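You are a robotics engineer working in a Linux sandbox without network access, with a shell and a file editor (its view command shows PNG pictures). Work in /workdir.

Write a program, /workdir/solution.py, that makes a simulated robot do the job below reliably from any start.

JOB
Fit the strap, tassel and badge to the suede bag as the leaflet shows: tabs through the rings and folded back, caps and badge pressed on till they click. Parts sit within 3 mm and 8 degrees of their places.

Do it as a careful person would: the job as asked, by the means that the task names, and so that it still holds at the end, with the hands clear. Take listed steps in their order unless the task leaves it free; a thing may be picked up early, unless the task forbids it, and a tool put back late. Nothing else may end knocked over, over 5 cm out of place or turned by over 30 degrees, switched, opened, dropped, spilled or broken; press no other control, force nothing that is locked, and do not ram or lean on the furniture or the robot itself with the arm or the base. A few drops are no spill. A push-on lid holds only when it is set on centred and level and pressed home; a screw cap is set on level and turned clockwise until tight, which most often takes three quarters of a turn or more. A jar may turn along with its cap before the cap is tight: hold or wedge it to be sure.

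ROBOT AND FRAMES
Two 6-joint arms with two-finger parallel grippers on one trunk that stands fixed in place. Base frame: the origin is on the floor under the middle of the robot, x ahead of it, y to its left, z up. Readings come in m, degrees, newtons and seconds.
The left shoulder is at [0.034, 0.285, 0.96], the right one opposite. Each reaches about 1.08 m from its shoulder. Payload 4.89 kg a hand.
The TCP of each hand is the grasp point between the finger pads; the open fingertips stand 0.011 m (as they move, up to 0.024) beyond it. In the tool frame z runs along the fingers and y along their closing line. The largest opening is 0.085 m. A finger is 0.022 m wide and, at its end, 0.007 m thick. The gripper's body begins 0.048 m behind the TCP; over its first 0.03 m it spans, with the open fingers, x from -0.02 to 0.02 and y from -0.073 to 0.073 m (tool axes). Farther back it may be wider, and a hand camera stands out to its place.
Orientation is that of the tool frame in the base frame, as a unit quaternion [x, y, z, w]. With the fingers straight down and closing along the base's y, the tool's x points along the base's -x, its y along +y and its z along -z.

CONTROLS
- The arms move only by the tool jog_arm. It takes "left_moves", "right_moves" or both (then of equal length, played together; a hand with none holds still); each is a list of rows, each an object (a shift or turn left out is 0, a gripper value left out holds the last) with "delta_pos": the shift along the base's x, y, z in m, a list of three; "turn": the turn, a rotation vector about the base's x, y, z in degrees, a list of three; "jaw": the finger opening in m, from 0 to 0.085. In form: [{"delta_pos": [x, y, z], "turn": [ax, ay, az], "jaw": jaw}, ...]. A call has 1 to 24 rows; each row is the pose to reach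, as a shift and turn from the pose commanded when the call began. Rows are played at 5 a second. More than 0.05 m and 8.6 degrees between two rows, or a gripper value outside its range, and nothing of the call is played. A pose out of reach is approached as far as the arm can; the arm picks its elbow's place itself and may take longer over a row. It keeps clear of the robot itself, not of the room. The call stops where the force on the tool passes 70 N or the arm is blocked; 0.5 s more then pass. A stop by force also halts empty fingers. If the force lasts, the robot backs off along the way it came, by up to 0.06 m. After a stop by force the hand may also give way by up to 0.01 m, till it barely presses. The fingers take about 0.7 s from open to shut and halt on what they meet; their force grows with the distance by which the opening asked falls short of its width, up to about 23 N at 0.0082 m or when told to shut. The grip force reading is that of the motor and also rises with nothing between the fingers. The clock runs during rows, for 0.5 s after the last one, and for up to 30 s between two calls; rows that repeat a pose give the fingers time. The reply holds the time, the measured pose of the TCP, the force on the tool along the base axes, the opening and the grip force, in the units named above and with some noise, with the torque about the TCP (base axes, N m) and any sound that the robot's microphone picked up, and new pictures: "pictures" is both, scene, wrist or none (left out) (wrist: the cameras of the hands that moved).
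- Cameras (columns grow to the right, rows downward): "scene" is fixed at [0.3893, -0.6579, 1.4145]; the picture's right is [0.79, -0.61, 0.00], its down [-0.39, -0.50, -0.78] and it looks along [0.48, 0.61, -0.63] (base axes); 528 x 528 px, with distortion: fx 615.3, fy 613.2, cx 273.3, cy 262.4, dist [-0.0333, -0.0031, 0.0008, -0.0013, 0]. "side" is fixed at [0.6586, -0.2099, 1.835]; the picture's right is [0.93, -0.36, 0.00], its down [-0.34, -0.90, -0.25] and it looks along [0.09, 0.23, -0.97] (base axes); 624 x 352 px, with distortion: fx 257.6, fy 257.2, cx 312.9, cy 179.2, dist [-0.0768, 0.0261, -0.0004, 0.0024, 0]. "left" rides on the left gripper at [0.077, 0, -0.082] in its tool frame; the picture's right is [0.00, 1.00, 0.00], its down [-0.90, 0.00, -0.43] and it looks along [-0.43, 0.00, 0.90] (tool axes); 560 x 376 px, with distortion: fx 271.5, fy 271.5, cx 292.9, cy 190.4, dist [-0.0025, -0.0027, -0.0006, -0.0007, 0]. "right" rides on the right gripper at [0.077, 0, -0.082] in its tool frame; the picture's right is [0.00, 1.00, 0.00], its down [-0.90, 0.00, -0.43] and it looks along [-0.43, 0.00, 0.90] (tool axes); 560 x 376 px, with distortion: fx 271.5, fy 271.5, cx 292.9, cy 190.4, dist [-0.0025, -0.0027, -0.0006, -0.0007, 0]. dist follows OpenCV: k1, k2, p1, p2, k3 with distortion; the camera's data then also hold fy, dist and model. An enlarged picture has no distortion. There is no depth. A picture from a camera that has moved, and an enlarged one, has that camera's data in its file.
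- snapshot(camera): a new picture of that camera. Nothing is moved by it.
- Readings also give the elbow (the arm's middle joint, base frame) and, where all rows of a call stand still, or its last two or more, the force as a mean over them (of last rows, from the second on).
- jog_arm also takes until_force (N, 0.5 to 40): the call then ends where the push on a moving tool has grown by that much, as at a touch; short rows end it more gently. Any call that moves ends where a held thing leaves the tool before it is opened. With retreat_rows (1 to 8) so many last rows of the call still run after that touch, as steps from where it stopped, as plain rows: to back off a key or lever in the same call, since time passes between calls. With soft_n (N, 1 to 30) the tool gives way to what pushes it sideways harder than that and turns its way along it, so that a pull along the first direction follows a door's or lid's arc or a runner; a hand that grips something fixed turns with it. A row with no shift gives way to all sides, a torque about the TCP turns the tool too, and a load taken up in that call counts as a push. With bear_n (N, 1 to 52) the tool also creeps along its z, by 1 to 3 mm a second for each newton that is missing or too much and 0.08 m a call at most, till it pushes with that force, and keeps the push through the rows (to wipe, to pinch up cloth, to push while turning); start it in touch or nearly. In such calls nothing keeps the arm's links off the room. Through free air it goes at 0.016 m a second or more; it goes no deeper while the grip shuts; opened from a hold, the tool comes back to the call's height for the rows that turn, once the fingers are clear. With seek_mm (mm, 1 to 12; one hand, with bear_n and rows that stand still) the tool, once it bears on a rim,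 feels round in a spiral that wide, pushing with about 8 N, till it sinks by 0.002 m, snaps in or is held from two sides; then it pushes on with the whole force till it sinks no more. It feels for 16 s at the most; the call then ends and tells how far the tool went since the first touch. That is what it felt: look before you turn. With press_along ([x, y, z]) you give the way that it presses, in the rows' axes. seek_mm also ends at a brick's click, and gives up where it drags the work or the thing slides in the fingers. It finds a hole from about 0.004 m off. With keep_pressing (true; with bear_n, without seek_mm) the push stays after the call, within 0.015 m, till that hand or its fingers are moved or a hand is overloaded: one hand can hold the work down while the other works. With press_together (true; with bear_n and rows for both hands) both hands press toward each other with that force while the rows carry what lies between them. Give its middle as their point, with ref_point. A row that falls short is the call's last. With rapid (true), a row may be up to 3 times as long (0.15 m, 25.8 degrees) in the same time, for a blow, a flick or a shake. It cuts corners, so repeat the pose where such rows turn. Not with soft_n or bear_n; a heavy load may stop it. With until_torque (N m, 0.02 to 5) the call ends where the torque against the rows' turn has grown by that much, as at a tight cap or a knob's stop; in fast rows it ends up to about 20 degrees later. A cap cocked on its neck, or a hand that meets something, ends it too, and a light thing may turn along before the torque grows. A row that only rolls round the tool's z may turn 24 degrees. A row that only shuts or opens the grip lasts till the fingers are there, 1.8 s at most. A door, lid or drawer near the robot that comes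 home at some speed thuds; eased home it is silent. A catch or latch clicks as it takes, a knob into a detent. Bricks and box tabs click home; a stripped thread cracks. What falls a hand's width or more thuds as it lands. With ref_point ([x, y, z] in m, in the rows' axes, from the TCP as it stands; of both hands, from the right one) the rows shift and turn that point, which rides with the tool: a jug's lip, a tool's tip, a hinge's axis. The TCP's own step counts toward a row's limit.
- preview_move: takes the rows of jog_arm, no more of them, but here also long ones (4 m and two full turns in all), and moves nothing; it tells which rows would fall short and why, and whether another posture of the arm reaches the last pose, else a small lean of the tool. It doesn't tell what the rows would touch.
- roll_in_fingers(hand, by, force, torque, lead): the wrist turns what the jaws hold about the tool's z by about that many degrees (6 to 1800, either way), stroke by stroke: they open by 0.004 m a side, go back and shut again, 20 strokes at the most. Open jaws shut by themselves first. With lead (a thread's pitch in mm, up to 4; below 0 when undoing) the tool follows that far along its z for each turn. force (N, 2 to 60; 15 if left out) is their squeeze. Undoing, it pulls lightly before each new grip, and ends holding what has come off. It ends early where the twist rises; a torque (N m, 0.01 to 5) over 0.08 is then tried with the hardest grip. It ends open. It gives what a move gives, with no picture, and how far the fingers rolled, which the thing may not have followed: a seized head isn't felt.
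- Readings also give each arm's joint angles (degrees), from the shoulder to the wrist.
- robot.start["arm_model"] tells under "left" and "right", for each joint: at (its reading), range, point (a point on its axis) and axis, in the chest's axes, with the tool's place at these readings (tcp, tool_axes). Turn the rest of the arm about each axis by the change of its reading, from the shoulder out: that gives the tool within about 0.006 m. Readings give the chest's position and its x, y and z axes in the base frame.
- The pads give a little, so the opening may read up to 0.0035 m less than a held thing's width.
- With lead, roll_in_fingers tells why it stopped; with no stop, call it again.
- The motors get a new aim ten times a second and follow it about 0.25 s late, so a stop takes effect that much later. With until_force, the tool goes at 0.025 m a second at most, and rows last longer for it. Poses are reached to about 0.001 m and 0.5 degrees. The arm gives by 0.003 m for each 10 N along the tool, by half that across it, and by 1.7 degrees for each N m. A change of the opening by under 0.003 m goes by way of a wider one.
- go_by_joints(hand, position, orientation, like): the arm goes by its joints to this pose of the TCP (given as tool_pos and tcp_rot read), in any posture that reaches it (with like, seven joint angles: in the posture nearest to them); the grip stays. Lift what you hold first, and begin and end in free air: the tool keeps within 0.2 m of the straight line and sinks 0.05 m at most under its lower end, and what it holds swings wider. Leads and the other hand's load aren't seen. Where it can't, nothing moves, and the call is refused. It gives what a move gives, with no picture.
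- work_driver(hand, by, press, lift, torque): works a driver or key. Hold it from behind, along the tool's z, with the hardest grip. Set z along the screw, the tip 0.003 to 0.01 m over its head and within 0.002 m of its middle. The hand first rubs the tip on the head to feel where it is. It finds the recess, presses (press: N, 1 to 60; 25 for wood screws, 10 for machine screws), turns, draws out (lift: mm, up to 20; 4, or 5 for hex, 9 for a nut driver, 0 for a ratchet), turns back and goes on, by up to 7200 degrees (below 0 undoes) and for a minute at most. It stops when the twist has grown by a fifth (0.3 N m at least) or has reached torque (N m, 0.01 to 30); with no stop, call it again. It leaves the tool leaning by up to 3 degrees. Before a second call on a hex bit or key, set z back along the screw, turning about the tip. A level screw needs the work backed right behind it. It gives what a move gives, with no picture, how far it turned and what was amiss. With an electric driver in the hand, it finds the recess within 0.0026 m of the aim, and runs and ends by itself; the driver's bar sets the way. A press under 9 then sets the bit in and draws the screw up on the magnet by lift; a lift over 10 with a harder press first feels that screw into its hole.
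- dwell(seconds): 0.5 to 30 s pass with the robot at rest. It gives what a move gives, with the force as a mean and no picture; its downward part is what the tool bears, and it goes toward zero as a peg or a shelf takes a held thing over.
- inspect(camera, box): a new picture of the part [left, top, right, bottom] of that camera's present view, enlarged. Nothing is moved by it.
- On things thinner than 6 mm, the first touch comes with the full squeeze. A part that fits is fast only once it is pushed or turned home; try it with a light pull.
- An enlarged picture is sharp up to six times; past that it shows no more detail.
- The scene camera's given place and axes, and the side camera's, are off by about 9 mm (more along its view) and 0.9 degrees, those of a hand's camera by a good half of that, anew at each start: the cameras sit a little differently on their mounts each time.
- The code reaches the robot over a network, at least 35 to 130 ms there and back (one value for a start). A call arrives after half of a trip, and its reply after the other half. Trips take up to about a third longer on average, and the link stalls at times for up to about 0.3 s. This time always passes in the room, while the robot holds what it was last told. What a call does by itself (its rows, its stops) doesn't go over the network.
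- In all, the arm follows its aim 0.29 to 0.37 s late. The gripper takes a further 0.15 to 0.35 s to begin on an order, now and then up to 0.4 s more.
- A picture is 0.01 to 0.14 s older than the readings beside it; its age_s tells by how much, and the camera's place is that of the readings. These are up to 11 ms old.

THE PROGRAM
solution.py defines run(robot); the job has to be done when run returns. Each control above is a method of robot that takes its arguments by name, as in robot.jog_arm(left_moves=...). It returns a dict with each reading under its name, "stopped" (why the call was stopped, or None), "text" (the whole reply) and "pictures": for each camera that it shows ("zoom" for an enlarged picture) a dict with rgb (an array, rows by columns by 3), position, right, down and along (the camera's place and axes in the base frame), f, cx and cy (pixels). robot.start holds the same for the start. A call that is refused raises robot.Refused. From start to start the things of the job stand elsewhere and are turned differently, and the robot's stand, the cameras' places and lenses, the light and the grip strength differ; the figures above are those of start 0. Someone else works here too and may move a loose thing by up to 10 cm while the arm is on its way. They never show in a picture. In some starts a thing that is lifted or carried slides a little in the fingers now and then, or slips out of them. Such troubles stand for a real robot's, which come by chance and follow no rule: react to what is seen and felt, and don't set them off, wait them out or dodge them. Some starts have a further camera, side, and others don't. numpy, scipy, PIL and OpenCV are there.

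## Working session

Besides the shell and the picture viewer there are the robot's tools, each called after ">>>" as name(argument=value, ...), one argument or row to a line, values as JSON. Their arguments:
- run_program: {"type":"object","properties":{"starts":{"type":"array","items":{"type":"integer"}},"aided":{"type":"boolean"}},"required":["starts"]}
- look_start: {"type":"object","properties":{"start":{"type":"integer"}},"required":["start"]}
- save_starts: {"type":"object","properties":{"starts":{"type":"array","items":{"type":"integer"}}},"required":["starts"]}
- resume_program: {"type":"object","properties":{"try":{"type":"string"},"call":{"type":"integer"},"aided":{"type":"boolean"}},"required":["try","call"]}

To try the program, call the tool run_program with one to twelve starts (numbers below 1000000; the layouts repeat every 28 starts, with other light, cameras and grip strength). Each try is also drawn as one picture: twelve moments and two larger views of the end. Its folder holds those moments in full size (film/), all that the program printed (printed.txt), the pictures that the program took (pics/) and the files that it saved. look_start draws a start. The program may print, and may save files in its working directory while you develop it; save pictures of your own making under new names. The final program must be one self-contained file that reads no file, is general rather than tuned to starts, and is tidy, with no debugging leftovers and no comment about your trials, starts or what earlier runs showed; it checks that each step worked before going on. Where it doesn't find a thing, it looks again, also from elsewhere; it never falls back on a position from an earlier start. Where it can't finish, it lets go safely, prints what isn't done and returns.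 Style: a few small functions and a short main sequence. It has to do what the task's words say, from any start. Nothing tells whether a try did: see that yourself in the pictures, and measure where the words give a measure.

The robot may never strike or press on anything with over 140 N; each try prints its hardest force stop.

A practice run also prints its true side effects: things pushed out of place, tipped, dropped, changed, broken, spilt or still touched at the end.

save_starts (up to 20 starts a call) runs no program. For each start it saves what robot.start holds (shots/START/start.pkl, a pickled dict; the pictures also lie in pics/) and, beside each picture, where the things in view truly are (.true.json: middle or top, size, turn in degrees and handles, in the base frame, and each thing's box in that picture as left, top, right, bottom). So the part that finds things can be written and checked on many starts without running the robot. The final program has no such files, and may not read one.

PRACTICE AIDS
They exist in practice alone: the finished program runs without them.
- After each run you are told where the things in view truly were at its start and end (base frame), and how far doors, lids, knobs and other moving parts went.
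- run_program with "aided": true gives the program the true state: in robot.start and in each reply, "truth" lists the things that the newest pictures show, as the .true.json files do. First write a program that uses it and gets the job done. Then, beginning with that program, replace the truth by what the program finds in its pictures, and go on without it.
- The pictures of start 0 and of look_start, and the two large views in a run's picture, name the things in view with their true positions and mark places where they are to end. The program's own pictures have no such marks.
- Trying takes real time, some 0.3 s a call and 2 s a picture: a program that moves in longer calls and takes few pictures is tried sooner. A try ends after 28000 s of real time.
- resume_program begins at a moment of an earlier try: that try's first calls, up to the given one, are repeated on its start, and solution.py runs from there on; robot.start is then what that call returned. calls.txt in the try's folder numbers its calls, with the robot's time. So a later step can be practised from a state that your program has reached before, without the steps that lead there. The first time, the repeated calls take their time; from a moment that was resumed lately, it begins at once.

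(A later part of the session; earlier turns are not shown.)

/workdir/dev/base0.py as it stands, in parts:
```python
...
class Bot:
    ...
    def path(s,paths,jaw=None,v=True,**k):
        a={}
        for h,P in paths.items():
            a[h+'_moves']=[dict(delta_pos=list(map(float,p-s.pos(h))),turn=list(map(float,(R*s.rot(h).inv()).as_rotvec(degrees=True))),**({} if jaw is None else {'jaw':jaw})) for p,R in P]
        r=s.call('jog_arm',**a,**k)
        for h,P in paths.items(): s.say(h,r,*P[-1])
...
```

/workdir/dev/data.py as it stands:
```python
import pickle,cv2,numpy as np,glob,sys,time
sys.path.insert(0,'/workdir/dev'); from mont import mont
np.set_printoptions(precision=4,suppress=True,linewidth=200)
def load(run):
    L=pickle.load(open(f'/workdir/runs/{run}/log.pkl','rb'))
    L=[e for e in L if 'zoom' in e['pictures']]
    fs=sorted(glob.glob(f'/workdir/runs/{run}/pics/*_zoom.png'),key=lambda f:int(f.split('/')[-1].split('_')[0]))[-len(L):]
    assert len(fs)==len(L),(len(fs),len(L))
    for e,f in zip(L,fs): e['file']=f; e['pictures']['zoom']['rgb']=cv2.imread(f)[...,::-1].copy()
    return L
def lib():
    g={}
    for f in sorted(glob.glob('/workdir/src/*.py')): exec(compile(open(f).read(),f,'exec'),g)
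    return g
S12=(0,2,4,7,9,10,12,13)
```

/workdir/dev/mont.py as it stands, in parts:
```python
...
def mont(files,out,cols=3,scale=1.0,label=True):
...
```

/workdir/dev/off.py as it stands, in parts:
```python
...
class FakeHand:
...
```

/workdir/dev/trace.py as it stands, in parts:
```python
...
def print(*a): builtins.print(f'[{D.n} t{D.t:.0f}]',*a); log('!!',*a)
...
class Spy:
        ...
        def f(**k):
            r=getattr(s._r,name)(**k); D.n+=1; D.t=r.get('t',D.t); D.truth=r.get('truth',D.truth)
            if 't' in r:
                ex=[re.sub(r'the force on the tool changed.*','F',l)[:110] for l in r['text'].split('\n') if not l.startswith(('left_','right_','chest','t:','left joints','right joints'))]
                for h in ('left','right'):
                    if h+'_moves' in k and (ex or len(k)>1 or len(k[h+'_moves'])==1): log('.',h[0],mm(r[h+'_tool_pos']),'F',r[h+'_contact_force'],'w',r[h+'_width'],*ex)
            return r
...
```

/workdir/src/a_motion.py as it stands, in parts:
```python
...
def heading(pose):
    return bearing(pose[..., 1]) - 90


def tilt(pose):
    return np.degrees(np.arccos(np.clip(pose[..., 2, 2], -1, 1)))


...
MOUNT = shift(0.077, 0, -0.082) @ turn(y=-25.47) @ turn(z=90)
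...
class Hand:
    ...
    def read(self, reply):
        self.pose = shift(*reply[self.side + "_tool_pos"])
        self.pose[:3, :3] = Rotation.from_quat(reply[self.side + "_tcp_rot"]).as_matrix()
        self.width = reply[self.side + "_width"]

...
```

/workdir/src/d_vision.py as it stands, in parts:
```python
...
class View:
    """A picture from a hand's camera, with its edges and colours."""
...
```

View /workdir/runs/013_start5/film.png

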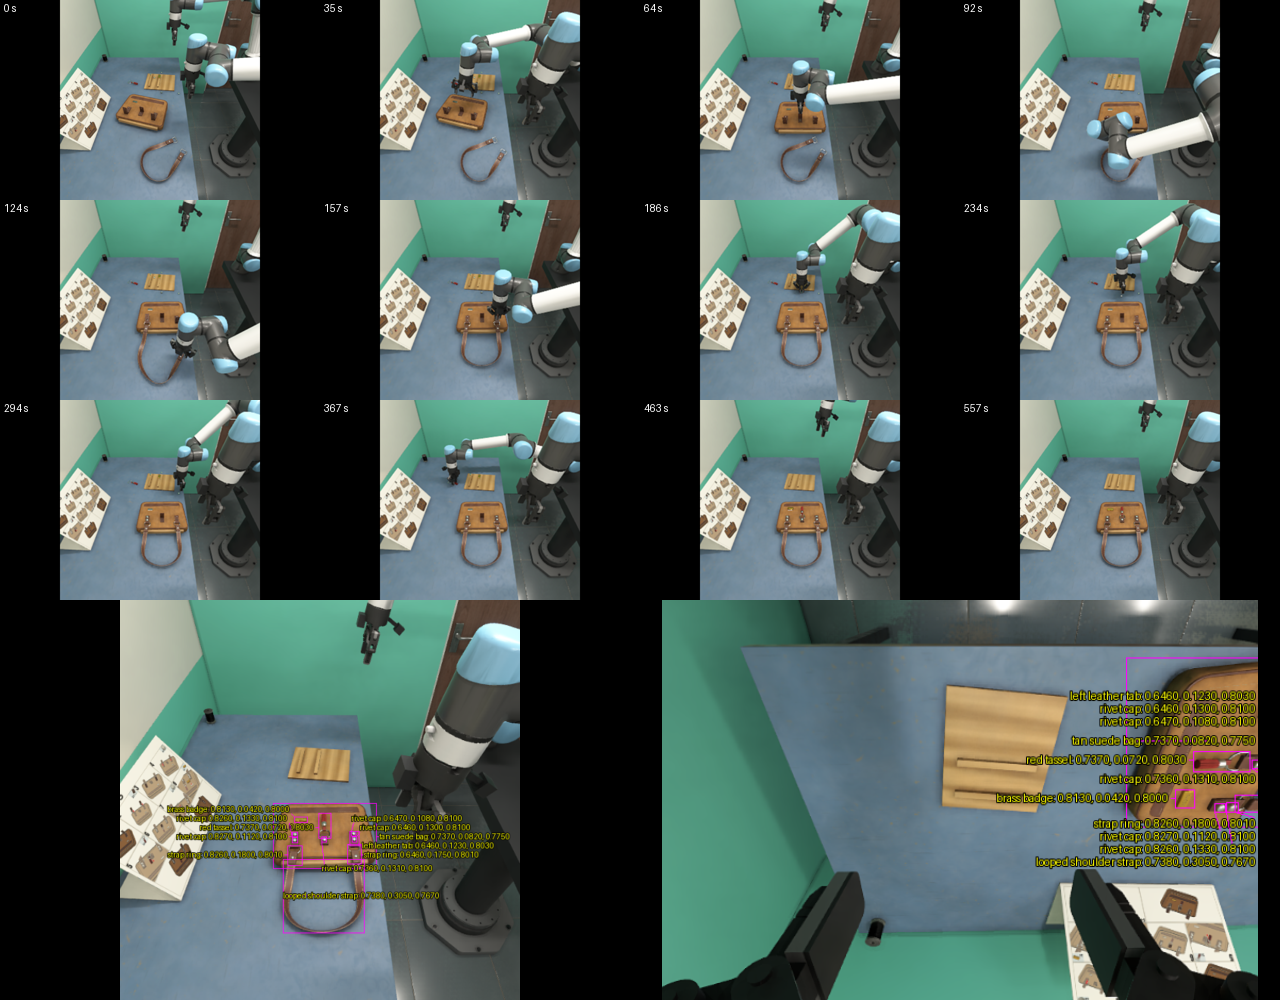

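```bash
cd /workdir && cat runs/013_start5/trace.txt | cut -c1-200 | tail -n +151 | grep -v "look . pic\|ways_to_hold\|track_bag\|examine" | sed 's/TRUE ring.*//' | head -190
```

```text
104 t203   way_to_seat Load[(-2.6 -0.7 21.4) z[-0.23 -0.06 -0.97] x[-0.9 -0.3  0.2] w0.0136] (90.0 54.0 14.0)y-120.0t0 
104 t203   > take  right (800.7 -350.1 754.0)y-48.3t0 Load[(-2.6 -0.7 21.4) z[-0.23 -0.06 -0.97] x[-0.9 -0.3  0.2] w0.0136]
106 t206    search 0.62 (800.9 -350.0 754.0)y-48.4t0
107 t209    . r (798.8 -347.8 774.3) F [-1.2, -0.5, 0.0] w 0.0291
108 t210    . r (798.6 -348.2 775.4) F [0.5, -0.9, 1.8] w 0.0137
111 t215    search 0.43 (737.9 75.5 796.0)y1.3t0
112 t215    search 0.52 (-8.2 0.3 20.1)y14.6t166
112 t215    search 0.54 (-7.9 0.3 19.7)y14.6t167
112 t215   check_grip  TRUE d(0.4 0.1 0.1)y-77.0t0
114 t220   . r (827.6 134.4 831.2) F [0.2, 0.1, 0.4] w 0.0137 heard: snap stopped in row 11 (right hand): F
115 t222   . r (827.6 134.4 831.2) F [0.7, 0.7, 1.1] w 0.0236
116 t223  press_on  
116 t223  ===== press on the cap 2 of the right-hand tab
116 t223  > press_on  cap 2 of the right-hand tab
119 t229   fit_lying 0.404 (740.7 -133.2 747.0)y-0.7t86 TRUE d(1.3 0.2 -0.0)y83.0t87
121 t234    fit_lying 0.372 (741.9 -132.9 747.0)y-1.5t86 TRUE d(0.1 -0.1 -0.0)y83.0t87
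123 t237    fit_lying 0.358 (742.2 -132.9 746.9)y-2.0t86 TRUE d(-0.2 -0.1 0.1)y83.0t87
123 t237   way_to_seat   
123 t237   way_to_right Load[(-19.9 -0.0 6.9) z[ 0.98  0.   -0.19] x[ 0.2 -0.   1. ] w0.0136] (742.0 -132.0 748.0)y68.0t20 
123 t237   > take  right (742.2 -132.9 746.9)y-2.0t86 Load[(-19.9 -0.0 6.9) z[ 0.98  0.   -0.19] x[ 0.2 -0.   1. ] w0.0136]
126 t247    search 0.00 (746.8 -137.6 746.9)y-2.0t86
126 t247  !! press on the cap 2 of the right-hand tab: the cap is no longer where it was
126 t247  > let_go 
127 t248   . r (748.4 -133.0 798.0) F [0.2, 0.2, -0.6] w 0.045
129 t255   . l (599.5 360.0 1170.1) F [-0.8, 0.4, -0.7] w 0.0849
129 t255   . r (612.6 -341.7 1147.4) F [-0.8, 0.8, 0.4] w 0.0851
130 t256   . l (599.7 360.1 1170.0) F [-0.2, 0.2, -1.1] w 0.0849
130 t256   . r (600.0 -362.2 1170.1) F [0.2, -0.3, -0.4] w 0.0851
131 t257   . l (599.5 360.1 1170.0) F [0.6, -0.3, -0.4] w 0.0849
131 t257   . r (600.9 -359.8 1170.6) F [-0.1, -1.0, 0.8] w 0.0851
133 t257  survey  (736.3 75.1 796.0)y0.8t0TRUE bag (1.7 4.9 -21.0)y0t0
133 t257  > press_on  cap 2 of the right-hand tab
136 t262   fit_lying 0.451 (646.0 -142.5 745.0)y-90.3t0 TRUE d(1.0 0.5 0.0)y16.0t0
138 t265    fit_lying 0.607 (646.3 -141.6 745.0)y-229.6t0 TRUE d(0.7 -0.4 0.0)y16.0t0
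138 t265   way_to_seat Load[(0.0 -0.7 20.9) z[-0.   -0.24 -0.97] x[ 0.   1.  -0.2] w0.0136] (90.0 32.0 14.0)y-180.0t0 
138 t265   > take  right (646.3 -141.6 745.0)y-229.6t0 Load[(0.0 -0.7 20.9) z[-0.   -0.24 -0.97] x[ 0.   1.  -0.2] w0.0136]
140 t268    search 0.57 (646.5 -141.7 745.0)y-229.8t0
141 t270    . r (647.3 -141.6 765.6) F [1.1, -0.4, 0.6] w 0.0293
142 t272    . r (647.4 -141.5 766.4) F [-0.6, -0.7, 3.0] w 0.0138
145 t277    search 0.38 (737.5 75.0 796.0)y1.2t0
146 t277    search 0.50 (6.0 0.1 20.6)y-90.0t166
146 t277    search 0.57 (6.6 0.2 19.8)y-90.0t165
146 t277   check_grip  TRUE d(-0.2 0.1 0.2)y67.0t0
148 t282   . r (827.0 110.0 831.0) F [-0.2, 1.2, 1.0] w 0.0138 heard: snap stopped in row 12 (right hand): F
149 t283   . r (825.8 109.8 831.0) F [0.0, 0.4, -0.3] w 0.0235
150 t285  press_on  
150 t285  ===== press on the cap 1 of the left-hand tab
150 t285  > press_on  cap 1 of the left-hand tab
153 t289   fit_lying 0.503 (606.5 -168.3 745.0)y-187.7t0 TRUE d(1.5 1.3 0.0)y-147.0t0
155 t294    fit_lying 0.589 (607.6 -166.8 745.0)y-102.0t0 TRUE d(0.4 -0.2 -0.0)y-147.0t0
155 t294   way_to_seat Load[(0.0 -0.0 20.1) z[-0.  0. -1.] x[ 0.7 -0.7 -0. ] w0.0136] (-90.0 54.0 14.0)y-60.0t0 
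155 t294   > take  right (607.6 -166.8 745.0)y-102.0t0 Load[(0.0 -0.0 20.1) z[-0.  0. -1.] x[ 0.7 -0.7 -0. ] w0.0136]
157 t297    search 0.60 (607.6 -166.7 745.0)y-102.1t0
158 t300    . r (605.8 -166.6 764.5) F [0.3, 0.4, 0.4] w 0.0293
159 t301    . r (605.8 -166.6 764.5) F [-0.2, -0.2, -0.6] w 0.014
162 t306    search 0.48 (737.3 76.5 796.0)y1.2t0
163 t306    search 0.41 (-1.7 0.2 19.5)y-225.0t180
163 t306    search 0.46 (-0.7 0.2 18.2)y-225.1t179
163 t306   check_grip  TRUE d(0.9 -0.9 0.8)y-103.0t1
165 t310   . r (646.4 126.9 828.8) F [0.0, 0.5, 0.7] w 0.014 heard: snap stopped in row 12 (right hand): F
166 t312   . r (646.5 126.4 828.9) F [0.9, 0.0, 0.1] w 0.0239
167 t313  press_on  
167 t313  ===== press on the cap 2 of the left-hand tab
167 t313  > press_on  cap 2 of the left-hand tab
170 t318   fit_lying 0.481 (742.1 -436.1 745.0)y-51.7t0 TRUE d(-1.1 0.1 0.0)y59.0t0
172 t322    fit_lying 0.535 (740.5 -435.7 745.0)y-131.4t0 TRUE d(0.5 -0.3 0.0)y59.0t0
172 t322   way_to_seat Load[(1.4 -1.4 20.1) z[-0.  0. -1.] x[ 0.7 -0.7 -0. ] w0.0136] (-90.0 32.0 14.0)y-50.0t0 
172 t322   > take  right (740.5 -435.7 745.0)y-131.4t0 Load[(1.4 -1.4 20.1) z[-0.  0. -1.] x[ 0.7 -0.7 -0. ] w0.0136]
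174 t325    search 0.57 (740.6 -435.9 745.0)y-131.7t0
175 t327    . r (739.0 -435.7 765.1) F [0.7, 0.1, 0.8] w 0.0291
176 t329    . r (739.0 -435.7 765.1) F [-0.2, 0.7, -0.1] w 0.0141
179 t334    search 0.44 (737.2 76.2 796.0)y1.2t0
180 t334    search 0.39 (-1.7 0.3 20.1)y-225.0t180
180 t334    search 0.40 (-1.4 0.3 19.7)y-224.9t179
180 t334   check_grip  TRUE d(0.6 0.5 -0.5)y142.0t1
182 t339   . r (647.2 104.5 830.0) F [0.1, -0.2, 1.1] w 0.0141 heard: snap stopped in row 11 (right hand): F
183 t341   . r (647.2 104.5 830.0) F [-0.4, -0.3, 0.1] w 0.0248
184 t342  press_on  
184 t342  ===== hang the tassel
184 t342  > thread  tassel
187 t346   fit_lying 0.310 (975.4 -290.8 747.0)y61.0t0 TRUE d(0.6 -1.2 0.0)y63.0t0
189 t352    fit_lying 0.543 (974.1 -292.1 747.2)y64.3t7 TRUE d(1.9 0.1 -0.2)y63.0t0
191 t355    fit_lying 0.490 (975.7 -292.2 745.3)y63.6t4 TRUE d(0.3 0.2 1.7)y63.0t0
191 t355   way_to_seat Load[(0.0 17.5 19.8) z[ 0.   -0.08 -1.  ] x[-0.  -1.   0.1] w0.0155] (-0.0 -7.5 7.0)y-180.0t0 
191 t355   > take  right (975.7 -292.2 745.3)y63.6t4 Load[(0.0 17.5 19.8) z[ 0.   -0.08 -1.  ] x[-0.  -1.   0.1] w0.0155]
194 t364    search 0.53 (975.7 -291.9 745.3)y63.3t4
195 t367    . r (960.6 -284.3 766.3) F [0.1, 0.7, -0.3] w 0.0321
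196 t368    . r (960.6 -284.3 766.4) F [-1.0, -1.0, -0.3] w 0.0156
199 t376    search 0.51 (736.8 76.1 796.0)y1.3t0
199 t376    search 0.23 (16.8 -0.0 21.1)y-269.7t176
199 t376    search 0.35 (15.0 -0.1 21.6)y89.7t179
199 t376   check_grip  TRUE d(0.4 1.4 2.5)y-178.0t4
199 t376   measure_fold 0.000 TRUE middle le 0.3; right lea 89.8; left leat 90.0
201 t383   . r (737.4 53.4 826.9) F [0.2, 0.0, -0.2] w 0.0156
202 t385   . r (737.4 53.4 826.9) F [0.3, 0.2, 0.2] w 0.0317
203 t386  thread  TRUE tassel (0.0 -6.1 7.0)y180t0; ring (-87.5 100.0 5.0)y4t3; ring (92.5 98.8 5.0)y-8t3; cap (-88.6 54.0 14.0)y-104t0; cap (-89.1 32.0 14.0)y141t0; cap (90.9 30.8 14.0)y67t0; cap (91
203 t386  ===== fold the middle tab
203 t386  > fold  tassel
205 t393   . r (735.6 86.0 884.4) F [-0.3, 0.9, 0.0] w 0.0086
206 t393    search 0.48 (737.1 75.8 796.0)y1.2t0
206 t393   measure_fold 38.000 TRUE middle le 48.7; left leat 90.0; right lea 89.8
208 t398   . r (736.6 128.6 828.6) F [-1.3, 0.0, 1.0] w 0.0086 heard: click stopped in row 13 (right hand): F
209 t399   . r (736.8 127.3 860.8) F [-0.3, -0.2, 0.4] w 0.0086
209 t399  fold  TRUE tassel (-0.3 -5.8 7.0)y180t0; ring (-88.0 100.1 5.0)y4t3; ring (92.0 99.2 5.0)y-8t3; cap (-89.0 54.1 14.0)y-104t0; cap (-89.5 32.1 14.0)y141t0; cap (90.6 31.2 14.0)y67t0; cap (91.
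209 t399  ===== press on the cap 1 of the middle tab
209 t399  > press_on  cap 1 of the middle tab
212 t404   fit_lying 0.511 (837.0 -396.7 754.0)y-223.3t0 TRUE d(-1.0 -0.3 0.0)y-47.0t0
214 t409    fit_lying 0.612 (835.7 -397.3 754.0)y-52.1t0 TRUE d(0.3 0.3 0.0)y-47.0t0
214 t409   way_to_seat Load[(5.2 -3.0 20.1) z[ 0. -0. -1.] x[-0.9  0.5 -0. ] w0.0136] (0.0 53.0 14.0)y-40.0t0 
214 t409   > take  right (835.7 -397.3 754.0)y-52.1t0 Load[(5.2 -3.0 20.1) z[ 0. -0. -1.] x[-0.9  0.5 -0. ] w0.0136]
216 t414    search 0.56 (835.7 -397.2 754.0)y-52.3t0
217 t416    . r (836.2 -402.8 773.7) F [0.9, -0.1, 0.5] w 0.0292
218 t417    . r (836.2 -402.8 773.7) F [0.4, 0.5, -0.2] w 0.0138
221 t423    search 0.32 (737.2 76.4 796.0)y1.3t0
222 t423    search 0.58 (6.9 0.2 19.7)y-30.0t180
222 t423    search 0.60 (6.4 0.2 20.7)y-29.9t174
222 t423   check_grip  TRUE d(0.6 -1.1 -1.6)y-45.0t0
224 t428   . r (738.7 123.3 830.7) F [0.9, 3.1, 1.4] w 0.0136 heard: snap stopped in row 12 (right hand): F
225 t429   . r (738.9 122.2 830.7) F [0.2, 0.4, -0.1] w 0.0238
226 t431  press_on  TRUE tassel (-0.3 -6.4 7.0)y180t0; ring (-87.9 99.7 5.0)y4t3; ring (92.2 98.5 5.0)y-8t3; cap (1.1 52.6 14.0)y-45t0; cap (-88.9 53.7 14.0)y-104t0; cap (-89.4 31.7 14.0)y141t0; cap (
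226 t431  ===== press on the badge
226 t431  > press_on  badge
229 t436   fit_lying 0.682 (758.7 -355.7 761.5)y-94.4t0 TRUE d(0.3 -0.3 -0.5)y-95.0t0
231 t441    fit_lying 0.701 (757.5 -355.7 762.6)y-96.0t5 TRUE d(1.5 -0.3 -1.6)y-95.0t0
233 t444    fit_lying 0.634 (758.3 -355.6 761.6)y-94.6t0 TRUE d(0.7 -0.4 -0.6)y-95.0t0
233 t444   way_to_seat Load[(0.0 0.0 22.0) z[-0. -0. -1.] x[ 1.  0. -0.] w0.018] (74.9 -36.9 4.5)y0.0t0 
233 t444   > take  right (758.3 -355.6 761.6)y-94.6t0 Load[(0.0 0.0 22.0) z[-0. -0. -1.] x[ 1.  0. -0.] w0.018]
235 t447    search 0.70 (758.3 -355.9 761.6)y-94.6t0
236 t449    . r (759.3 -355.7 783.3) F [0.0, 0.8, -0.2] w 0.0339
237 t451    . r (759.3 -355.8 783.3) F [0.0, -0.4, -0.8] w 0.0179
238 t455  !! press on the badge: the badge slipped out of the fingers
238 t455  > let_go 
239 t456   . r (811.9 41.3 841.8) F [-0.2, -1.3, 0.2] w 0.0157
241 t463   . l (600.0 359.7 1170.2) F [-0.6, 0.3, 0.7] w 0.0849
241 t463   . r (617.8 -326.5 1150.5) F [-0.1, -0.1, 1.0] w 0.0852
242 t464   . l (600.4 359.7 1170.2) F [0.7, -0.3, 0.1] w 0.0849
242 t464   . r (601.1 -360.4 1170.3) F [0.3, 0.6, -0.2] w 0.0852
243 t465   . l (600.2 360.8 1170.1) F [1.3, 0.1, 0.0] w 0.0849
243 t465   . r (599.2 -360.3 1169.3) F [-0.4, 0.2, 0.1] w 0.0852
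245 t465  survey  (734.9 76.7 796.0)y1.1t0TRUE bag (3.1 3.2 -21.0)y-0t0
245 t465  > press_on  badge
250 t473   fit_lying 0.694 (808.0 33.7 802.0)y-0.1t7 TRUE d(4.0 0.3 0.0)y-1.0t11
252 t478    fit_lying 0.735 (811.5 34.6 801.5)y-0.7t8 TRUE d(0.5 -0.6 0.5)y-1.0t11
254 t482    fit_lying 0.594 (812.1 34.8 800.4)y-0.8t7 TRUE d(-0.1 -0.8 1.6)y-1.0t11
254 t482   way_to_seat Load[(-0.0 2.2 20.2) z[-0.   -0.11 -0.99] x[-0.  -1.   0.1] w0.038] (74.9 -36.9 4.5)y0.0t0 
254 t482   > take  right (812.1 34.8 800.4)y-0.8t7 Load[(-0.0 2.2 20.2) z[-0.   -0.11 -0.99] x[-0.  -1.   0.1] w0.038]
256 t484    search 0.57 (812.0 35.0 800.4)y-1.0t7
257 t486    . r (810.4 34.6 820.0) F [0.8, -0.2, 0.2] w 0.0541
258 t489    . r (810.4 34.8 820.8) F [0.0, 0.4, 2.0] w 0.0381
261 t491    search 0.45 (737.2 74.9 796.0)y1.2t0
262 t491    search 0.57 (-0.3 0.3 20.5)y-270.0t174
262 t491    search 0.71 (0.8 0.3 18.8)y-269.8t174
262 t491   check_grip  TRUE d(0.7 0.8 0.3)y1.0t5
264 t496   . r (813.2 41.9 819.8) F [-0.1, 0.2, 1.8] w 0.0381 stopped in row 11 (right hand): F
265 t497   . r (813.3 41.9 825.9) F [0.1, 0.1, -0.1] w 0.0381
266 t515   . r (812.7 43.2 819.7) F [1.9, 0.0, 0.3] w 0.0381 the right tool went since the first touch: [-0.0005, 0.0014, -0.0003] stopped in row 6 (right hand): it sank and bears again, or is held fr
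267 t517   . r (812.5 43.2 818.6) F [-0.4, -0.1, -0.7] w 0.0477
268 t518  !! press on the badge: the badge did not click
268 t518  > let_go 
269 t519   . r (813.0 45.4 845.2) F [0.1, 0.5, -0.1] w 0.0641
271 t525   . l (599.8 360.0 1169.7) F [0.7, 0.3, 0.8] w 0.0849
271 t525   . r (600.8 -358.7 1168.9) F [0.1, -1.0, 0.7] w 0.0851
272 t526   . l (600.2 360.2 1169.8) F [-0.9, -0.5, 0.0] w 0.0849
272 t526   . r (600.0 -360.2 1169.9) F [-0.2, -0.3, -0.6] w 0.0851
274 t526  survey  (737.3 73.2 796.0)y1.9t0TRUE bag (0.0 8.8 -21.0)y-1t0
274 t526  > press_on  badge
277 t531   fit_lying 0.735 (814.9 43.8 795.4)y1.7t4 TRUE d(-1.9 -1.8 5.6)y2.0t0
279 t533    fit_lying 0.683 (812.8 42.9 799.5)y2.3t0 TRUE d(0.2 -0.9 1.5)y2.0t0
279 t533   way_to_seat Load[(0.0 -0.0 22.0) z[ 0.  0. -1.] x[-1. -0. -0.] w0.018] (74.9 -36.9 4.5)y0.0t0 
279 t533   > take  right (812.8 42.9 799.5)y2.3t0 Load[(0.0 -0.0 22.0) z[ 0.  0. -1.] x[-1. -0. -0.] w0.018]
281 t536    search 0.66 (812.7 42.8 799.5)y2.7t0
282 t539    . r (813.0 42.7 821.7) F [0.1, 0.1, 0.6] w 0.034
283 t540    . r (813.0 42.4 821.6) F [0.1, -1.9, -0.4] w 0.0179
286 t543    search 0.44 (736.6 77.3 796.0)y1.7t0
287 t543    search 0.52 (0.6 0.3 22.1)y-0.1t180
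287 t543    search 0.74 (1.3 0.3 20.2)y-0.3t179
287 t543   check_grip  TRUE d(0.9 0.0 -0.0)y1.0t1
289 t548   . r (813.1 42.0 820.5) F [0.4, -0.3, 1.3] w 0.0179 heard: snap stopped in row 12 (right hand): F
290 t549   . r (813.1 42.0 820.5) F [0.6, 0.3, 0.3] w 0.0281
291 t551  press_on  TRUE tassel (0.3 -5.3 7.0)y179t0; ring (-87.6 100.4 5.0)y3t3; ring (92.5 100.0 5.0)y-8t3; cap (1.0 53.7 14.0)y-46t0; cap (-88.9 55.4 14.0)y-105t0; cap (-88.6 33.4 14.0)y141t0; cap 
291 t551  ===== take the hands clear
291 t551  > let_go 
292 t552   . r (812.7 42.2 846.3) F [0.9, 0.2, 0.7] w 0.0442
294 t557   . l (599.8 360.0 1170.3) F [-0.1, 0.0, 0.0] w 0.0849
294 t557   . r (600.1 -360.2 1167.8) F [0.4, 0.0, -0.1] w 0.0851
294 t557  !! Strap, tassel and badge are fitted.
294 t557  !! real 599 pics 100
```

```bash
cd /workdir && for s in 2 8 3; do echo == $s; cat runs/013_start$s/trace.txt | cut -c1-200 | grep -v "look . pic\|ways_to_hold\|track_bag\|examine" | grep -v "^ " | tail -n 16; done
```

```text
== 2
33 t63   fit_lying 0.507 (792.6 218.0 745.0)y-6.7t0 TRUE d(0.4 1.0 0.0)y-5.0t0
35 t68    fit_lying 0.507 (792.3 218.8 745.0)y-6.2t0 TRUE d(0.7 0.2 0.0)y-5.0t0
35 t68   way_to_seat Load[(0.0 15.0 19.6) z[ 0.  0. -1.] x[-0. -1. -0.] w0.024] (90.0 101.5 5.0)y0.0t0 
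35 t68   > take  left (792.3 218.8 745.0)y-6.2t0 Load[(0.0 15.0 19.6) z[ 0.  0. -1.] x[-0. -1. -0.] w0.024]
37 t72    search 0.44 (792.3 218.8 745.0)y-5.2t0
38 t74    . l (793.1 233.9 764.3) F [0.2, 0.9, 0.0] w 0.0404
39 t76    . l (793.2 233.9 764.4) F [0.8, 0.3, 1.3] w 0.0241
42 t80    search 0.56 (747.7 12.1 796.0)y-0.4t0
42 t80    search 0.30 (14.7 0.1 19.4)y89.6t180
42 t80    search 0.42 (16.0 0.0 17.6)y89.8t174
42 t80   check_grip  TRUE d(0.1 0.5 -1.0)y0.0t1
42 t80   measure_fold 90.000 TRUE right lea 0.0; middle le -0.1; left leat 0.2
43 t83  !! ~~~~~~^^^^^^^^^^^^^^^^^^^^^^^^^^^^^^^^^^^^^^^^^^^^^^^^^^^^^^^^^^^^^^^^^^^^^^
numpy._core._exceptions._ArrayMemoryError: Unable to allocate 186. PiB for an array with shape (26129982965112592,) and data type float64

43 t83  !! real 91 pics 18
== 8
36 t74    fit_lying 0.519 (736.2 482.5 745.0)y-172.6t0 TRUE d(-0.2 0.5 -0.0)y-173.0t0
36 t74   way_to_seat Load[(0.0 15.0 19.6) z[ 0.  0. -1.] x[-0. -1. -0.] w0.024] (90.0 101.5 5.0)y0.0t0 
36 t74   > take  left (736.2 482.5 745.0)y-172.6t0 Load[(0.0 15.0 19.6) z[ 0.  0. -1.] x[-0. -1. -0.] w0.024]
38 t79    search 0.50 (736.2 483.2 745.0)y-173.7t0
39 t81    . l (739.9 467.1 764.0) F [0.6, 0.6, 0.0] w 0.0404
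40 t83    . l (739.9 467.1 764.1) F [0.3, -0.6, 0.7] w 0.0238
42 t89   . l (832.4 331.9 907.6) F [0.2, -0.6, -0.8] w 0.0238
44 t91    search 0.53 (745.3 55.9 796.0)y0.3t0
44 t91    search 0.32 (16.0 0.1 19.1)y-269.8t180
44 t91    search 0.37 (18.1 0.1 17.0)y-269.4t177
44 t91   check_grip  TRUE d(0.2 -0.8 0.6)y0.0t0
44 t91   measure_fold 90.000 TRUE right lea 0.1; middle le -0.3; left leat 0.5
45 t94  !! ~~~~~~^^^^^^^^^^^^^^^^^^^^^^^^^^^^^^^^^^^^^^^^^^^^^^^^^^^^^^^^^^^^^^^^^^^^^^
numpy._core._exceptions._ArrayMemoryError: Unable to allocate 186. PiB for an array with shape (26129982965112608,) and data type float64

45 t94  !! real 118 pics 18
== 3
62 t109    fit_lying 0.501 (617.4 411.1 745.0)y-66.4t0 TRUE d(0.6 -0.1 -0.0)y-66.0t0
62 t109   way_to_seat Load[(0.0 15.0 19.6) z[ 0.  0. -1.] x[-0. -1. -0.] w0.024] (90.0 101.5 5.0)y0.0t0 
62 t109   > take  left (617.4 411.1 745.0)y-66.4t0 Load[(0.0 15.0 19.6) z[ 0.  0. -1.] x[-0. -1. -0.] w0.024]
64 t111    search 0.47 (615.9 410.1 745.0)y-66.1t0
65 t114    . l (629.9 416.8 762.6) F [-0.4, -0.2, -0.3] w 0.0399
66 t115    . l (629.9 416.5 764.1) F [-0.5, 0.1, 2.9] w 0.024
69 t120    search 0.59 (758.1 68.3 796.0)y-10.3t0
69 t120    search 0.30 (15.1 0.2 19.1)y90.0t180
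69 t120    search 0.46 (13.2 0.3 19.1)y89.8t178
69 t120   check_grip  TRUE d(0.0 -0.1 -0.0)y-11.0t0
69 t120   measure_fold 90.000 TRUE right lea 0.4; middle le -15.3; left leat 0.0
70 t123   . l (856.3 103.9 833.7) F [1.0, 1.4, 2.3] w 0.024 heard: click
70 t123  !! ~~~~~~^^^^^^^^^^^^^^^^^^^^^^^^^^^^^^^^^^^^^^^^^^^^^^^^^^^^^^^^^^^^^^^^^^^^^^
numpy._core._exceptions._ArrayMemoryError: Unable to allocate 186. PiB for an array with shape (26129982965112576,) and data type float64

70 t123  !! real 132 pics 30
```

```bash
cd /workdir && cat dev/off.py dev/mont.py; ls runs/013_start5 runs/013_start5/pics | head -40; head -20 runs/013_start5/calls.txt
```

```text
# offline helpers
from data import *
globals().update(lib())
SIDES={'left':1,'right':-1}
class FakeHand:
    def __init__(s,side): s.side=side; s.offset=np.eye(4); s.mount=MOUNT.copy(); s.width=0.085; s.cast=np.zeros(2)
def mkview(e,hands):
    side=e['args']['camera']; h=hands[side]; h.width=e[side+'_width']; v=View(h,e['pictures']['zoom']); v.rgb=e['pictures']['zoom']['rgb']; v.e=e; return v
def tpose(t): return shift(*t['centre'])@turn(z=t['yaw'])
def things(e,n): return [t for t in e['truth'] if n in t['name']]
def tbag(e): return at_height(tpose(things(e,'bag')[0])@shift(y=-0.005),0)
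def draw(v,items,scale=1,edges=False,mask=True):
    im=cv2.resize(v.rgb,None,fx=scale,fy=scale,interpolation=cv2.INTER_CUBIC)
    if mask:
        m=cv2.resize(np.uint8(v.clear),None,fx=scale,fy=scale,interpolation=0); im[cv2.morphologyEx(m,cv2.MORPH_GRADIENT,np.ones((2,2)))>0]=(0,255,255)
    if edges:
        for p in v.places[:-1]: im[int((p[1]+.5)*scale),int((p[0]+.5)*scale)]=(255,255,0)
    for shape,pose in items:
        rim,shown,pl,wt,miss=v.match(shape,pose[None])
        for p,m in zip(v.pixels(rim[0][shown[0]]),miss[0][shown[0]]):
            cv2.circle(im,(int(((p[0]+.5)*scale-.5)*16),int(((p[1]+.5)*scale-.5)*16)),14,(0,255,0) if m<0.0003 else (255,0,255),-1,cv2.LINE_AA,4)
    return im
def ortho(v,F,x,y,z,res):
    X,Y=np.meshgrid(np.arange(x[0],x[1],res),np.arange(y[1],y[0],-res)); p=v.project(carry(F,np.dstack([X,Y,X*0+z]))).astype(np.float32)
    return cv2.remap(v.rgb,p[...,0],p[...,1],cv2.INTER_CUBIC)
def hands(run,cal=True):
    H={k:FakeHand(k) for k in SIDES}; L=[e for e in pickle.load(open(f'/workdir/runs/{run}/log.pkl','rb')) if 'zoom' in e['pictures']]
    for k,h in H.items():
        d=[e[k+'_tool_pos']-(camera_pose(e['pictures']['zoom'])@inverse(MOUNT))[:3,3] for e in L if e['args']['camera']==k]
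        if d: h.offset=shift(*np.median(d,0))
        if cal: h.mount=pickle.load(open('/workdir/dev/cal.pkl','rb'))[run][k]
    return H
import sys
from PIL import Image, ImageDraw
def mont(files,out,cols=3,scale=1.0,label=True):
    ims=[Image.open(f).convert('RGB') if isinstance(f,str) else Image.fromarray(f) for f in files]
    w=int(max(i.width for i in ims)*scale);h=int(max(i.height for i in ims)*scale)
    rows=(len(ims)+cols-1)//cols
    M=Image.new('RGB',(w*cols,h*rows))
    for k,i in enumerate(ims):
        i=i.resize((int(i.width*scale),int(i.height*scale)),Image.LANCZOS)
        if label and isinstance(files[k],str): ImageDraw.Draw(i).text((3,3),'/'.join(files[k].split('/')[-3:]),fill=(255,255,0))
        M.paste(i,((k%cols)*w,(k//cols)*h))
    M.save(out)
if __name__=='__main__':
    mont(sys.argv[4:],sys.argv[1],int(sys.argv[2]),float(sys.argv[3]))
runs/013_start5:
calls.txt
film
film.png
pics
printed.txt
solution.py
state0.pkl
state116.pkl
state150.pkl
state16.pkl
state167.pkl
state184.pkl
state203.pkl
state209.pkl
state226.pkl
state291.pkl
state3.pkl
state39.pkl
state56.pkl
state73.pkl
state78.pkl
state83.pkl
state9.pkl
trace.txt
views.pkl

runs/013_start5/pics:
000_left.json
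000_left.png
000_right.json
000_right.png
000_scene.json
000_scene.png
000_side.json
000_side.png
002_zoom.json
002_zoom.png
003_zoom.json
003_zoom.png
1 2.3 s jog_arm
2 2.4 s inspect
3 2.6 s inspect
4 7.2 s jog_arm
5 7.3 s inspect
6 11.7 s jog_arm
7 11.8 s inspect
8 16.1 s jog_arm
9 16.2 s inspect
10 21.0 s jog_arm
11 26.4 s jog_arm
12 26.5 s inspect
13 30.9 s jog_arm
14 31.1 s inspect
15 35.4 s jog_arm
16 35.5 s inspect
17 39.5 s jog_arm
18 39.6 s inspect
19 39.7 s inspect
20 45.4 s jog_arm
```

```bash
cd /workdir && cat dev/data.py; cat > dev/rv.py <<'EOF'
# replay the views of a traced run
import sys; sys.path.insert(0,'/workdir/dev')
from off import *
from mont import mont
import functools, glob
np.set_printoptions(precision=4,suppress=True,linewidth=200)
@functools.lru_cache(None)
def recs(run): return pickle.load(open(f'/workdir/runs/{run}/views.pkl','rb'))
def rview(run,i):
    e=recs(run)[i]; h=FakeHand(e['side']); h.mount=e['mount']; h.width=e['width']; h.cast=e['cast']; h.load=None
    C=e['tool']@MOUNT; rgb=cv2.imread(f'/workdir/runs/{run}/pics/{e["n"]:03d}_zoom.png')[...,::-1].copy()
    v=View(h,dict(rgb=rgb,position=C[:3,3],right=C[:3,0],down=C[:3,1],along=C[:3,2],f=e['focal'],cx=e['centre'][0]+.5,cy=e['centre'][1]+.5)); v.rgb=rgb; v.e=e
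    return v
def find(run,*names): return [i for i,e in enumerate(recs(run)) if e['stack'][-len(names):]==list(names)]
def mm(v): return '('+' '.join(f'{1000*x:.1f}' for x in v)+')'
def ps(P): return f'{mm(P[:3,3])}y{heading(P):.1f}t{tilt(P):.0f}'
if __name__=='__main__':
    # rv.py cols scale run:i,j run:k
    ims=[]
    for a in sys.argv[3:]:
        run,ii=a.split(':')
        ims+=[f'/workdir/runs/{run}/pics/{recs(run)[int(i)]["n"]:03d}_zoom.png' for i in ii.split(',')]
    mont(ims,'/workdir/v/a.png',int(sys.argv[1]),float(sys.argv[2]))
EOF
python dev/rv.py 2 0.85 013_start2:17 013_start5:20,25,26; python -c "
from PIL import Image;print(Image.open('v/a.png').size)"
```

```text
import pickle,cv2,numpy as np,glob,sys,time
sys.path.insert(0,'/workdir/dev'); from mont import mont
np.set_printoptions(precision=4,suppress=True,linewidth=200)
def load(run):
    L=pickle.load(open(f'/workdir/runs/{run}/log.pkl','rb'))
    L=[e for e in L if 'zoom' in e['pictures']]
    fs=sorted(glob.glob(f'/workdir/runs/{run}/pics/*_zoom.png'),key=lambda f:int(f.split('/')[-1].split('_')[0]))[-len(L):]
    assert len(fs)==len(L),(len(fs),len(L))
    for e,f in zip(L,fs): e['file']=f; e['pictures']['zoom']['rgb']=cv2.imread(f)[...,::-1].copy()
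    return L
def lib():
    g={}
    for f in sorted(glob.glob('/workdir/src/*.py')): exec(compile(open(f).read(),f,'exec'),g)
    return g
S12=(0,2,4,7,9,10,12,13)
(1950, 1050)Traceback (most recent call last):
  File "/workdir/dev/rv.py", line 23, in <module>
    mont(ims,'/workdir/v/a.png',int(sys.argv[1]),float(sys.argv[2]))
    ~~~~^^^^^^^^^^^^^^^^^^^^^^^^^^^^^^^^^^^^^^^^^^^^^^^^^^^^^^^^^^^^
  File "/workdir/dev/mont.py", line 4, in mont
    ims=[Image.open(f).convert('RGB') if isinstance(f,str) else Image.fromarray(f) for f in files]
         ~~~~~~~~~~^^^
    fp = builtins.open(filename, "rb")
FileNotFoundError: [Errno 2] No such file or directory: '/workdir/runs/013_start2/pics/042_zoom.png'
```

```bash
cd /workdir && ls runs/013_start2/pics/*zoom.png | xargs -n1 basename | tr '\n' ' '; python -c "
import pickle;print([e['n'] for e in pickle.load(open('runs/013_start2/views.pkl','rb'))])"
```

```text
002_zoom.png 003_zoom.png 006_zoom.png 008_zoom.png 011_zoom.png 015_zoom.png 018_zoom.png 020_zoom.png 023_zoom.png 024_zoom.png 027_zoom.png 037_zoom.png 038_zoom.png 040_zoom.png 041_zoom.png 044_zoom.png 046_zoom.png 053_zoom.png [2, 3, 5, 7, 9, 12, 14, 16, 18, 19, 21, 29, 30, 32, 33, 35, 37, 42]
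```

```bash
cd /workdir && python - <<'EOF'
s=open('dev/rv.py').read()
s=s.replace("def rview(run,i):","""def pic(run,i): return sorted(glob.glob(f'/workdir/runs/{run}/pics/*_zoom.png'),key=lambda f:int(f.split('/')[-1].split('_')[0]))[-len(recs(run)):][i]
def rview(run,i):""")
s=s.replace("""cv2.imread(f'/workdir/runs/{run}/pics/{e["n"]:03d}_zoom.png')""","cv2.imread(pic(run,i))")
s=s.replace("""f'/workdir/runs/{run}/pics/{recs(run)[int(i)]["n"]:03d}_zoom.png'""","pic(run,int(i))")
open('dev/rv.py','w').write(s)
EOF
python dev/rv.py 2 0.85 013_start2:17 013_start5:20,25,26; python -c "
from PIL import Image;print(Image.open('v/a.png').size)"
```

```text
(952, 636)
```

View /workdir/v/a.png

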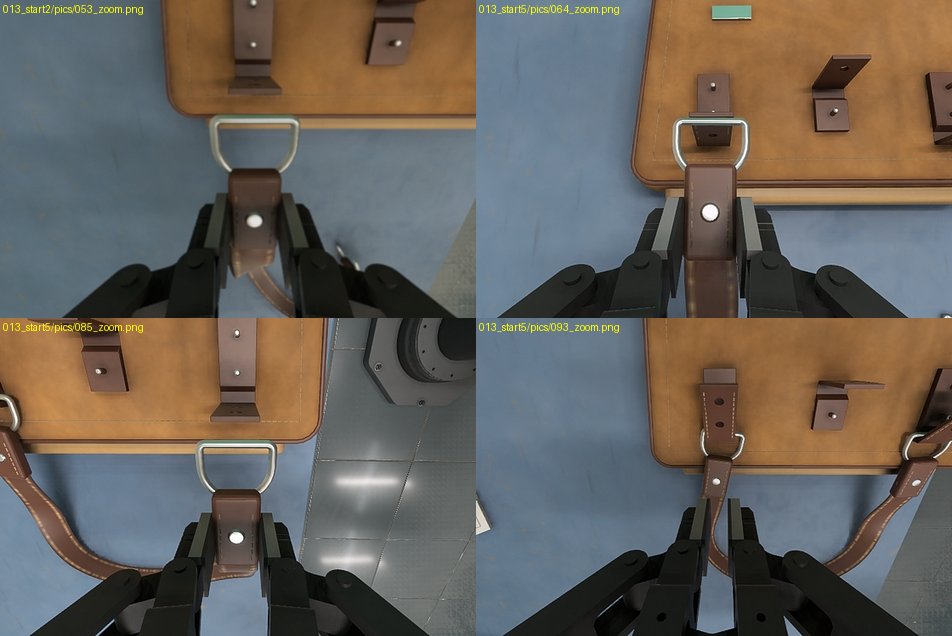

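```bash
cd /workdir && python dev/rv.py 3 0.6 013_start5:30,31,32,40,41,42; python -c "
import pickle
s=pickle.load(open('shots/2/start.pkl','rb'))
m=s['arm_model']['left']
print([ (j['range']) for j in m['joints']] if 'joints' in m else m)"; ls runs/013_start5/film; sed -n 93,99p runs/013_start5/calls.txt
```

```text
{'at': [8.73, 16.66, 0.0, 87.39, 104.05, 90.0, 8.73], 'range': [[-170.0, 170.0], [-95.0, 112.0], [0.0, 0.0], [2.0, 164.0], [-66.0, 273.0], [-170.0, 170.0], [-175.0, 175.0]], 'point': [[0.06, 0.42, 0.0], [0.0391, 0.2836, 0.0], [0.0391, 0.2836, 0.0], [0.1794, 0.3946, 0.4072], [0.5552, 0.3369, 0.312], [0.5359, 0.2113, 0.312], [0.6348, 0.1961, 0.212]], 'axis': [[0.0, 0.0, -1.0], [0.1518, 0.9884, 0.0], [0.0, 0.0, 0.0], [0.1518, 0.9884, 0.0], [-0.1518, -0.9884, 0.0], [0.9884, -0.1518, 0.0], [0.0, 0.0, 1.0]], 'slides': [False, False, False, False, False, False, False], 'tcp': [0.6348, 0.1961, 0.07], 'tool_axes': [[-1.0, 0.0001, 0.0], [0.0001, 1.0, 0.0], [0.0, 0.0, -1.0]]}
00_0s.png
01_35s.png
02_64s.png
03_92s.png
04_124s.png
05_157s.png
06_186s.png
07_234s.png
08_294s.png
09_367s.png
10_463s.png
11_557s.png
93 182.1 s inspect
94 184.5 s jog_arm
95 186.1 s jog_arm
96 191.1 s jog_arm
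97 193.2 s jog_arm
98 194.5 s jog_arm
99 195.9 s jog_arm
```

View /workdir/v/a.png

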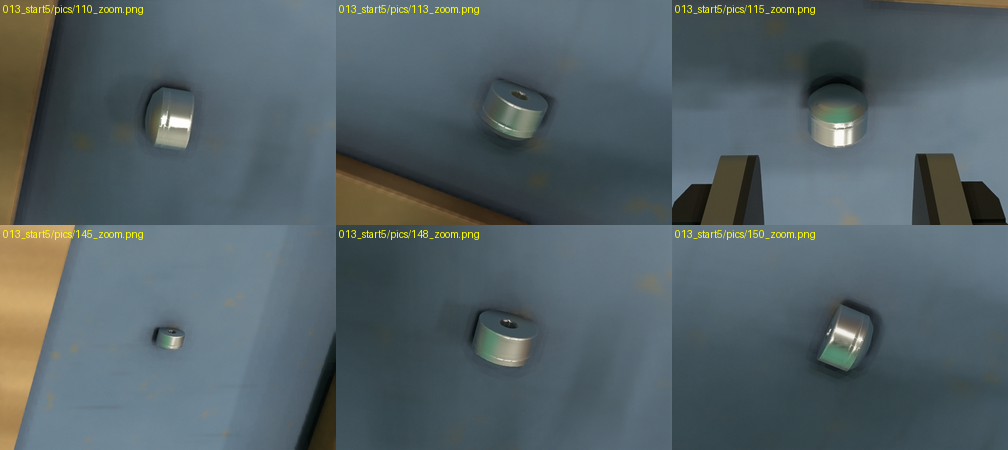

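```bash
cd /workdir && sed -n '/hang the strap/,$p' runs/013_start3/trace.txt | cut -c1-170 | grep -v " \. [lr] " | head -50; python dev/rv.py 3 0.6 013_start3:13,14,15,16,17,18
```

```text
31 t67  ===== hang the strap ring on the right-hand tab
31 t67  > thread  strap ring on the right-hand tab
33 t69   look l pic 13
34 t69   look l pic 14
34 t69   fit_lying 0.289 (675.4 428.8 756.0)y-250.3t87 TRUE d(-57.4 -17.8 -11.0)y-66.0t0
36 t74    look l pic 15
36 t74    fit_lying 0.332 (642.0 421.7 747.9)y-66.5t175 TRUE d(-24.0 -10.7 -2.9)y-66.0t0
38 t77    look l pic 16
38 t77    fit_lying 0.166 (675.6 443.8 758.4)y-246.5t88 TRUE d(-57.6 -32.8 -13.4)y-66.0t0
38 t77  !! hang the strap ring on the right-hand tab: the strap ring is not where it seemed to be
38 t77  > let_go 
43 t84   look l pic 17
44 t84   look r pic 18
44 t84  survey  (758.0 66.9 796.0)y-10.2t0TRUE bag (0.0 5.2 -21.0)y0t0
44 t84  > thread  strap ring on the right-hand tab
46 t86   look l pic 19
47 t86   look l pic 20
47 t86   fit_lying 0.284 (715.2 457.2 756.0)y-76.0t90 TRUE d(-97.2 -46.2 -11.0)y-66.0t0
49 t91    look l pic 21
49 t91    fit_lying 0.281 (708.9 456.2 756.0)y-73.5t90 TRUE d(-90.9 -45.2 -11.0)y-66.0t0
51 t94    look l pic 22
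51 t94    fit_lying 0.150 (714.3 457.8 756.0)y-73.6t90 TRUE d(-96.3 -46.8 -11.0)y-66.0t0
51 t94  !! hang the strap ring on the right-hand tab: the strap ring is not where it seemed to be
51 t94  > let_go 
56 t102   look l pic 23
57 t102   look r pic 24
57 t102  survey  (757.8 66.9 796.0)y-10.3t0TRUE bag (0.2 5.2 -21.0)y0t0
57 t102  > thread  strap ring on the right-hand tab
59 t104   look l pic 25
60 t104   look l pic 26
60 t104   fit_lying 0.566 (618.6 411.0 745.0)y-66.2t0 TRUE d(-0.6 0.0 -0.0)y-66.0t0
62 t109    look l pic 27
62 t109    fit_lying 0.501 (617.4 411.1 745.0)y-66.4t0 TRUE d(0.6 -0.1 -0.0)y-66.0t0
62 t109   examine (617.4 411.1 745.0)y-66.4t0 
62 t109   ways_to_hold n=514 
62 t109   way_to_seat Load[(0.0 15.0 19.6) z[ 0.  0. -1.] x[-0. -1. -0.] w0.024] (90.0 101.5 5.0)y0.0t0 
62 t109   > take  left (617.4 411.1 745.0)y-66.4t0 Load[(0.0 15.0 19.6) z[ 0.  0. -1.] x[-0. -1. -0.] w0.024]
64 t111    look l pic 28
64 t111    search 0.47 (615.9 410.1 745.0)y-66.1t0
69 t120   look l pic 29
69 t120    search 0.59 (758.1 68.3 796.0)y-10.3t0
69 t120   track_bag  TRUE bag (0.2 3.8 -21.0)y0t0
69 t120    search 0.30 (15.1 0.2 19.1)y90.0t180
69 t120    search 0.46 (13.2 0.3 19.1)y89.8t178
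69 t120   check_grip  TRUE d(0.0 -0.1 -0.0)y-11.0t0
69 t120   measure_fold 90.000 TRUE right lea 0.4; middle le -15.3; left leat 0.0
70 t123  !! ~~~~~~^^^^^^^^^^^^^^^^^^^^^^^^^^^^^^^^^^^^^^^^^^^^^^^^^^^^^^^^^^^^^^^^^^^^^^
  File "solution.py", line 230, in between
    position, along = (np.linspace(start[:3, i], goal[:3, i], count + 1) for i in (3, 2))
    ^^^^^^^^^^^^^^^
```

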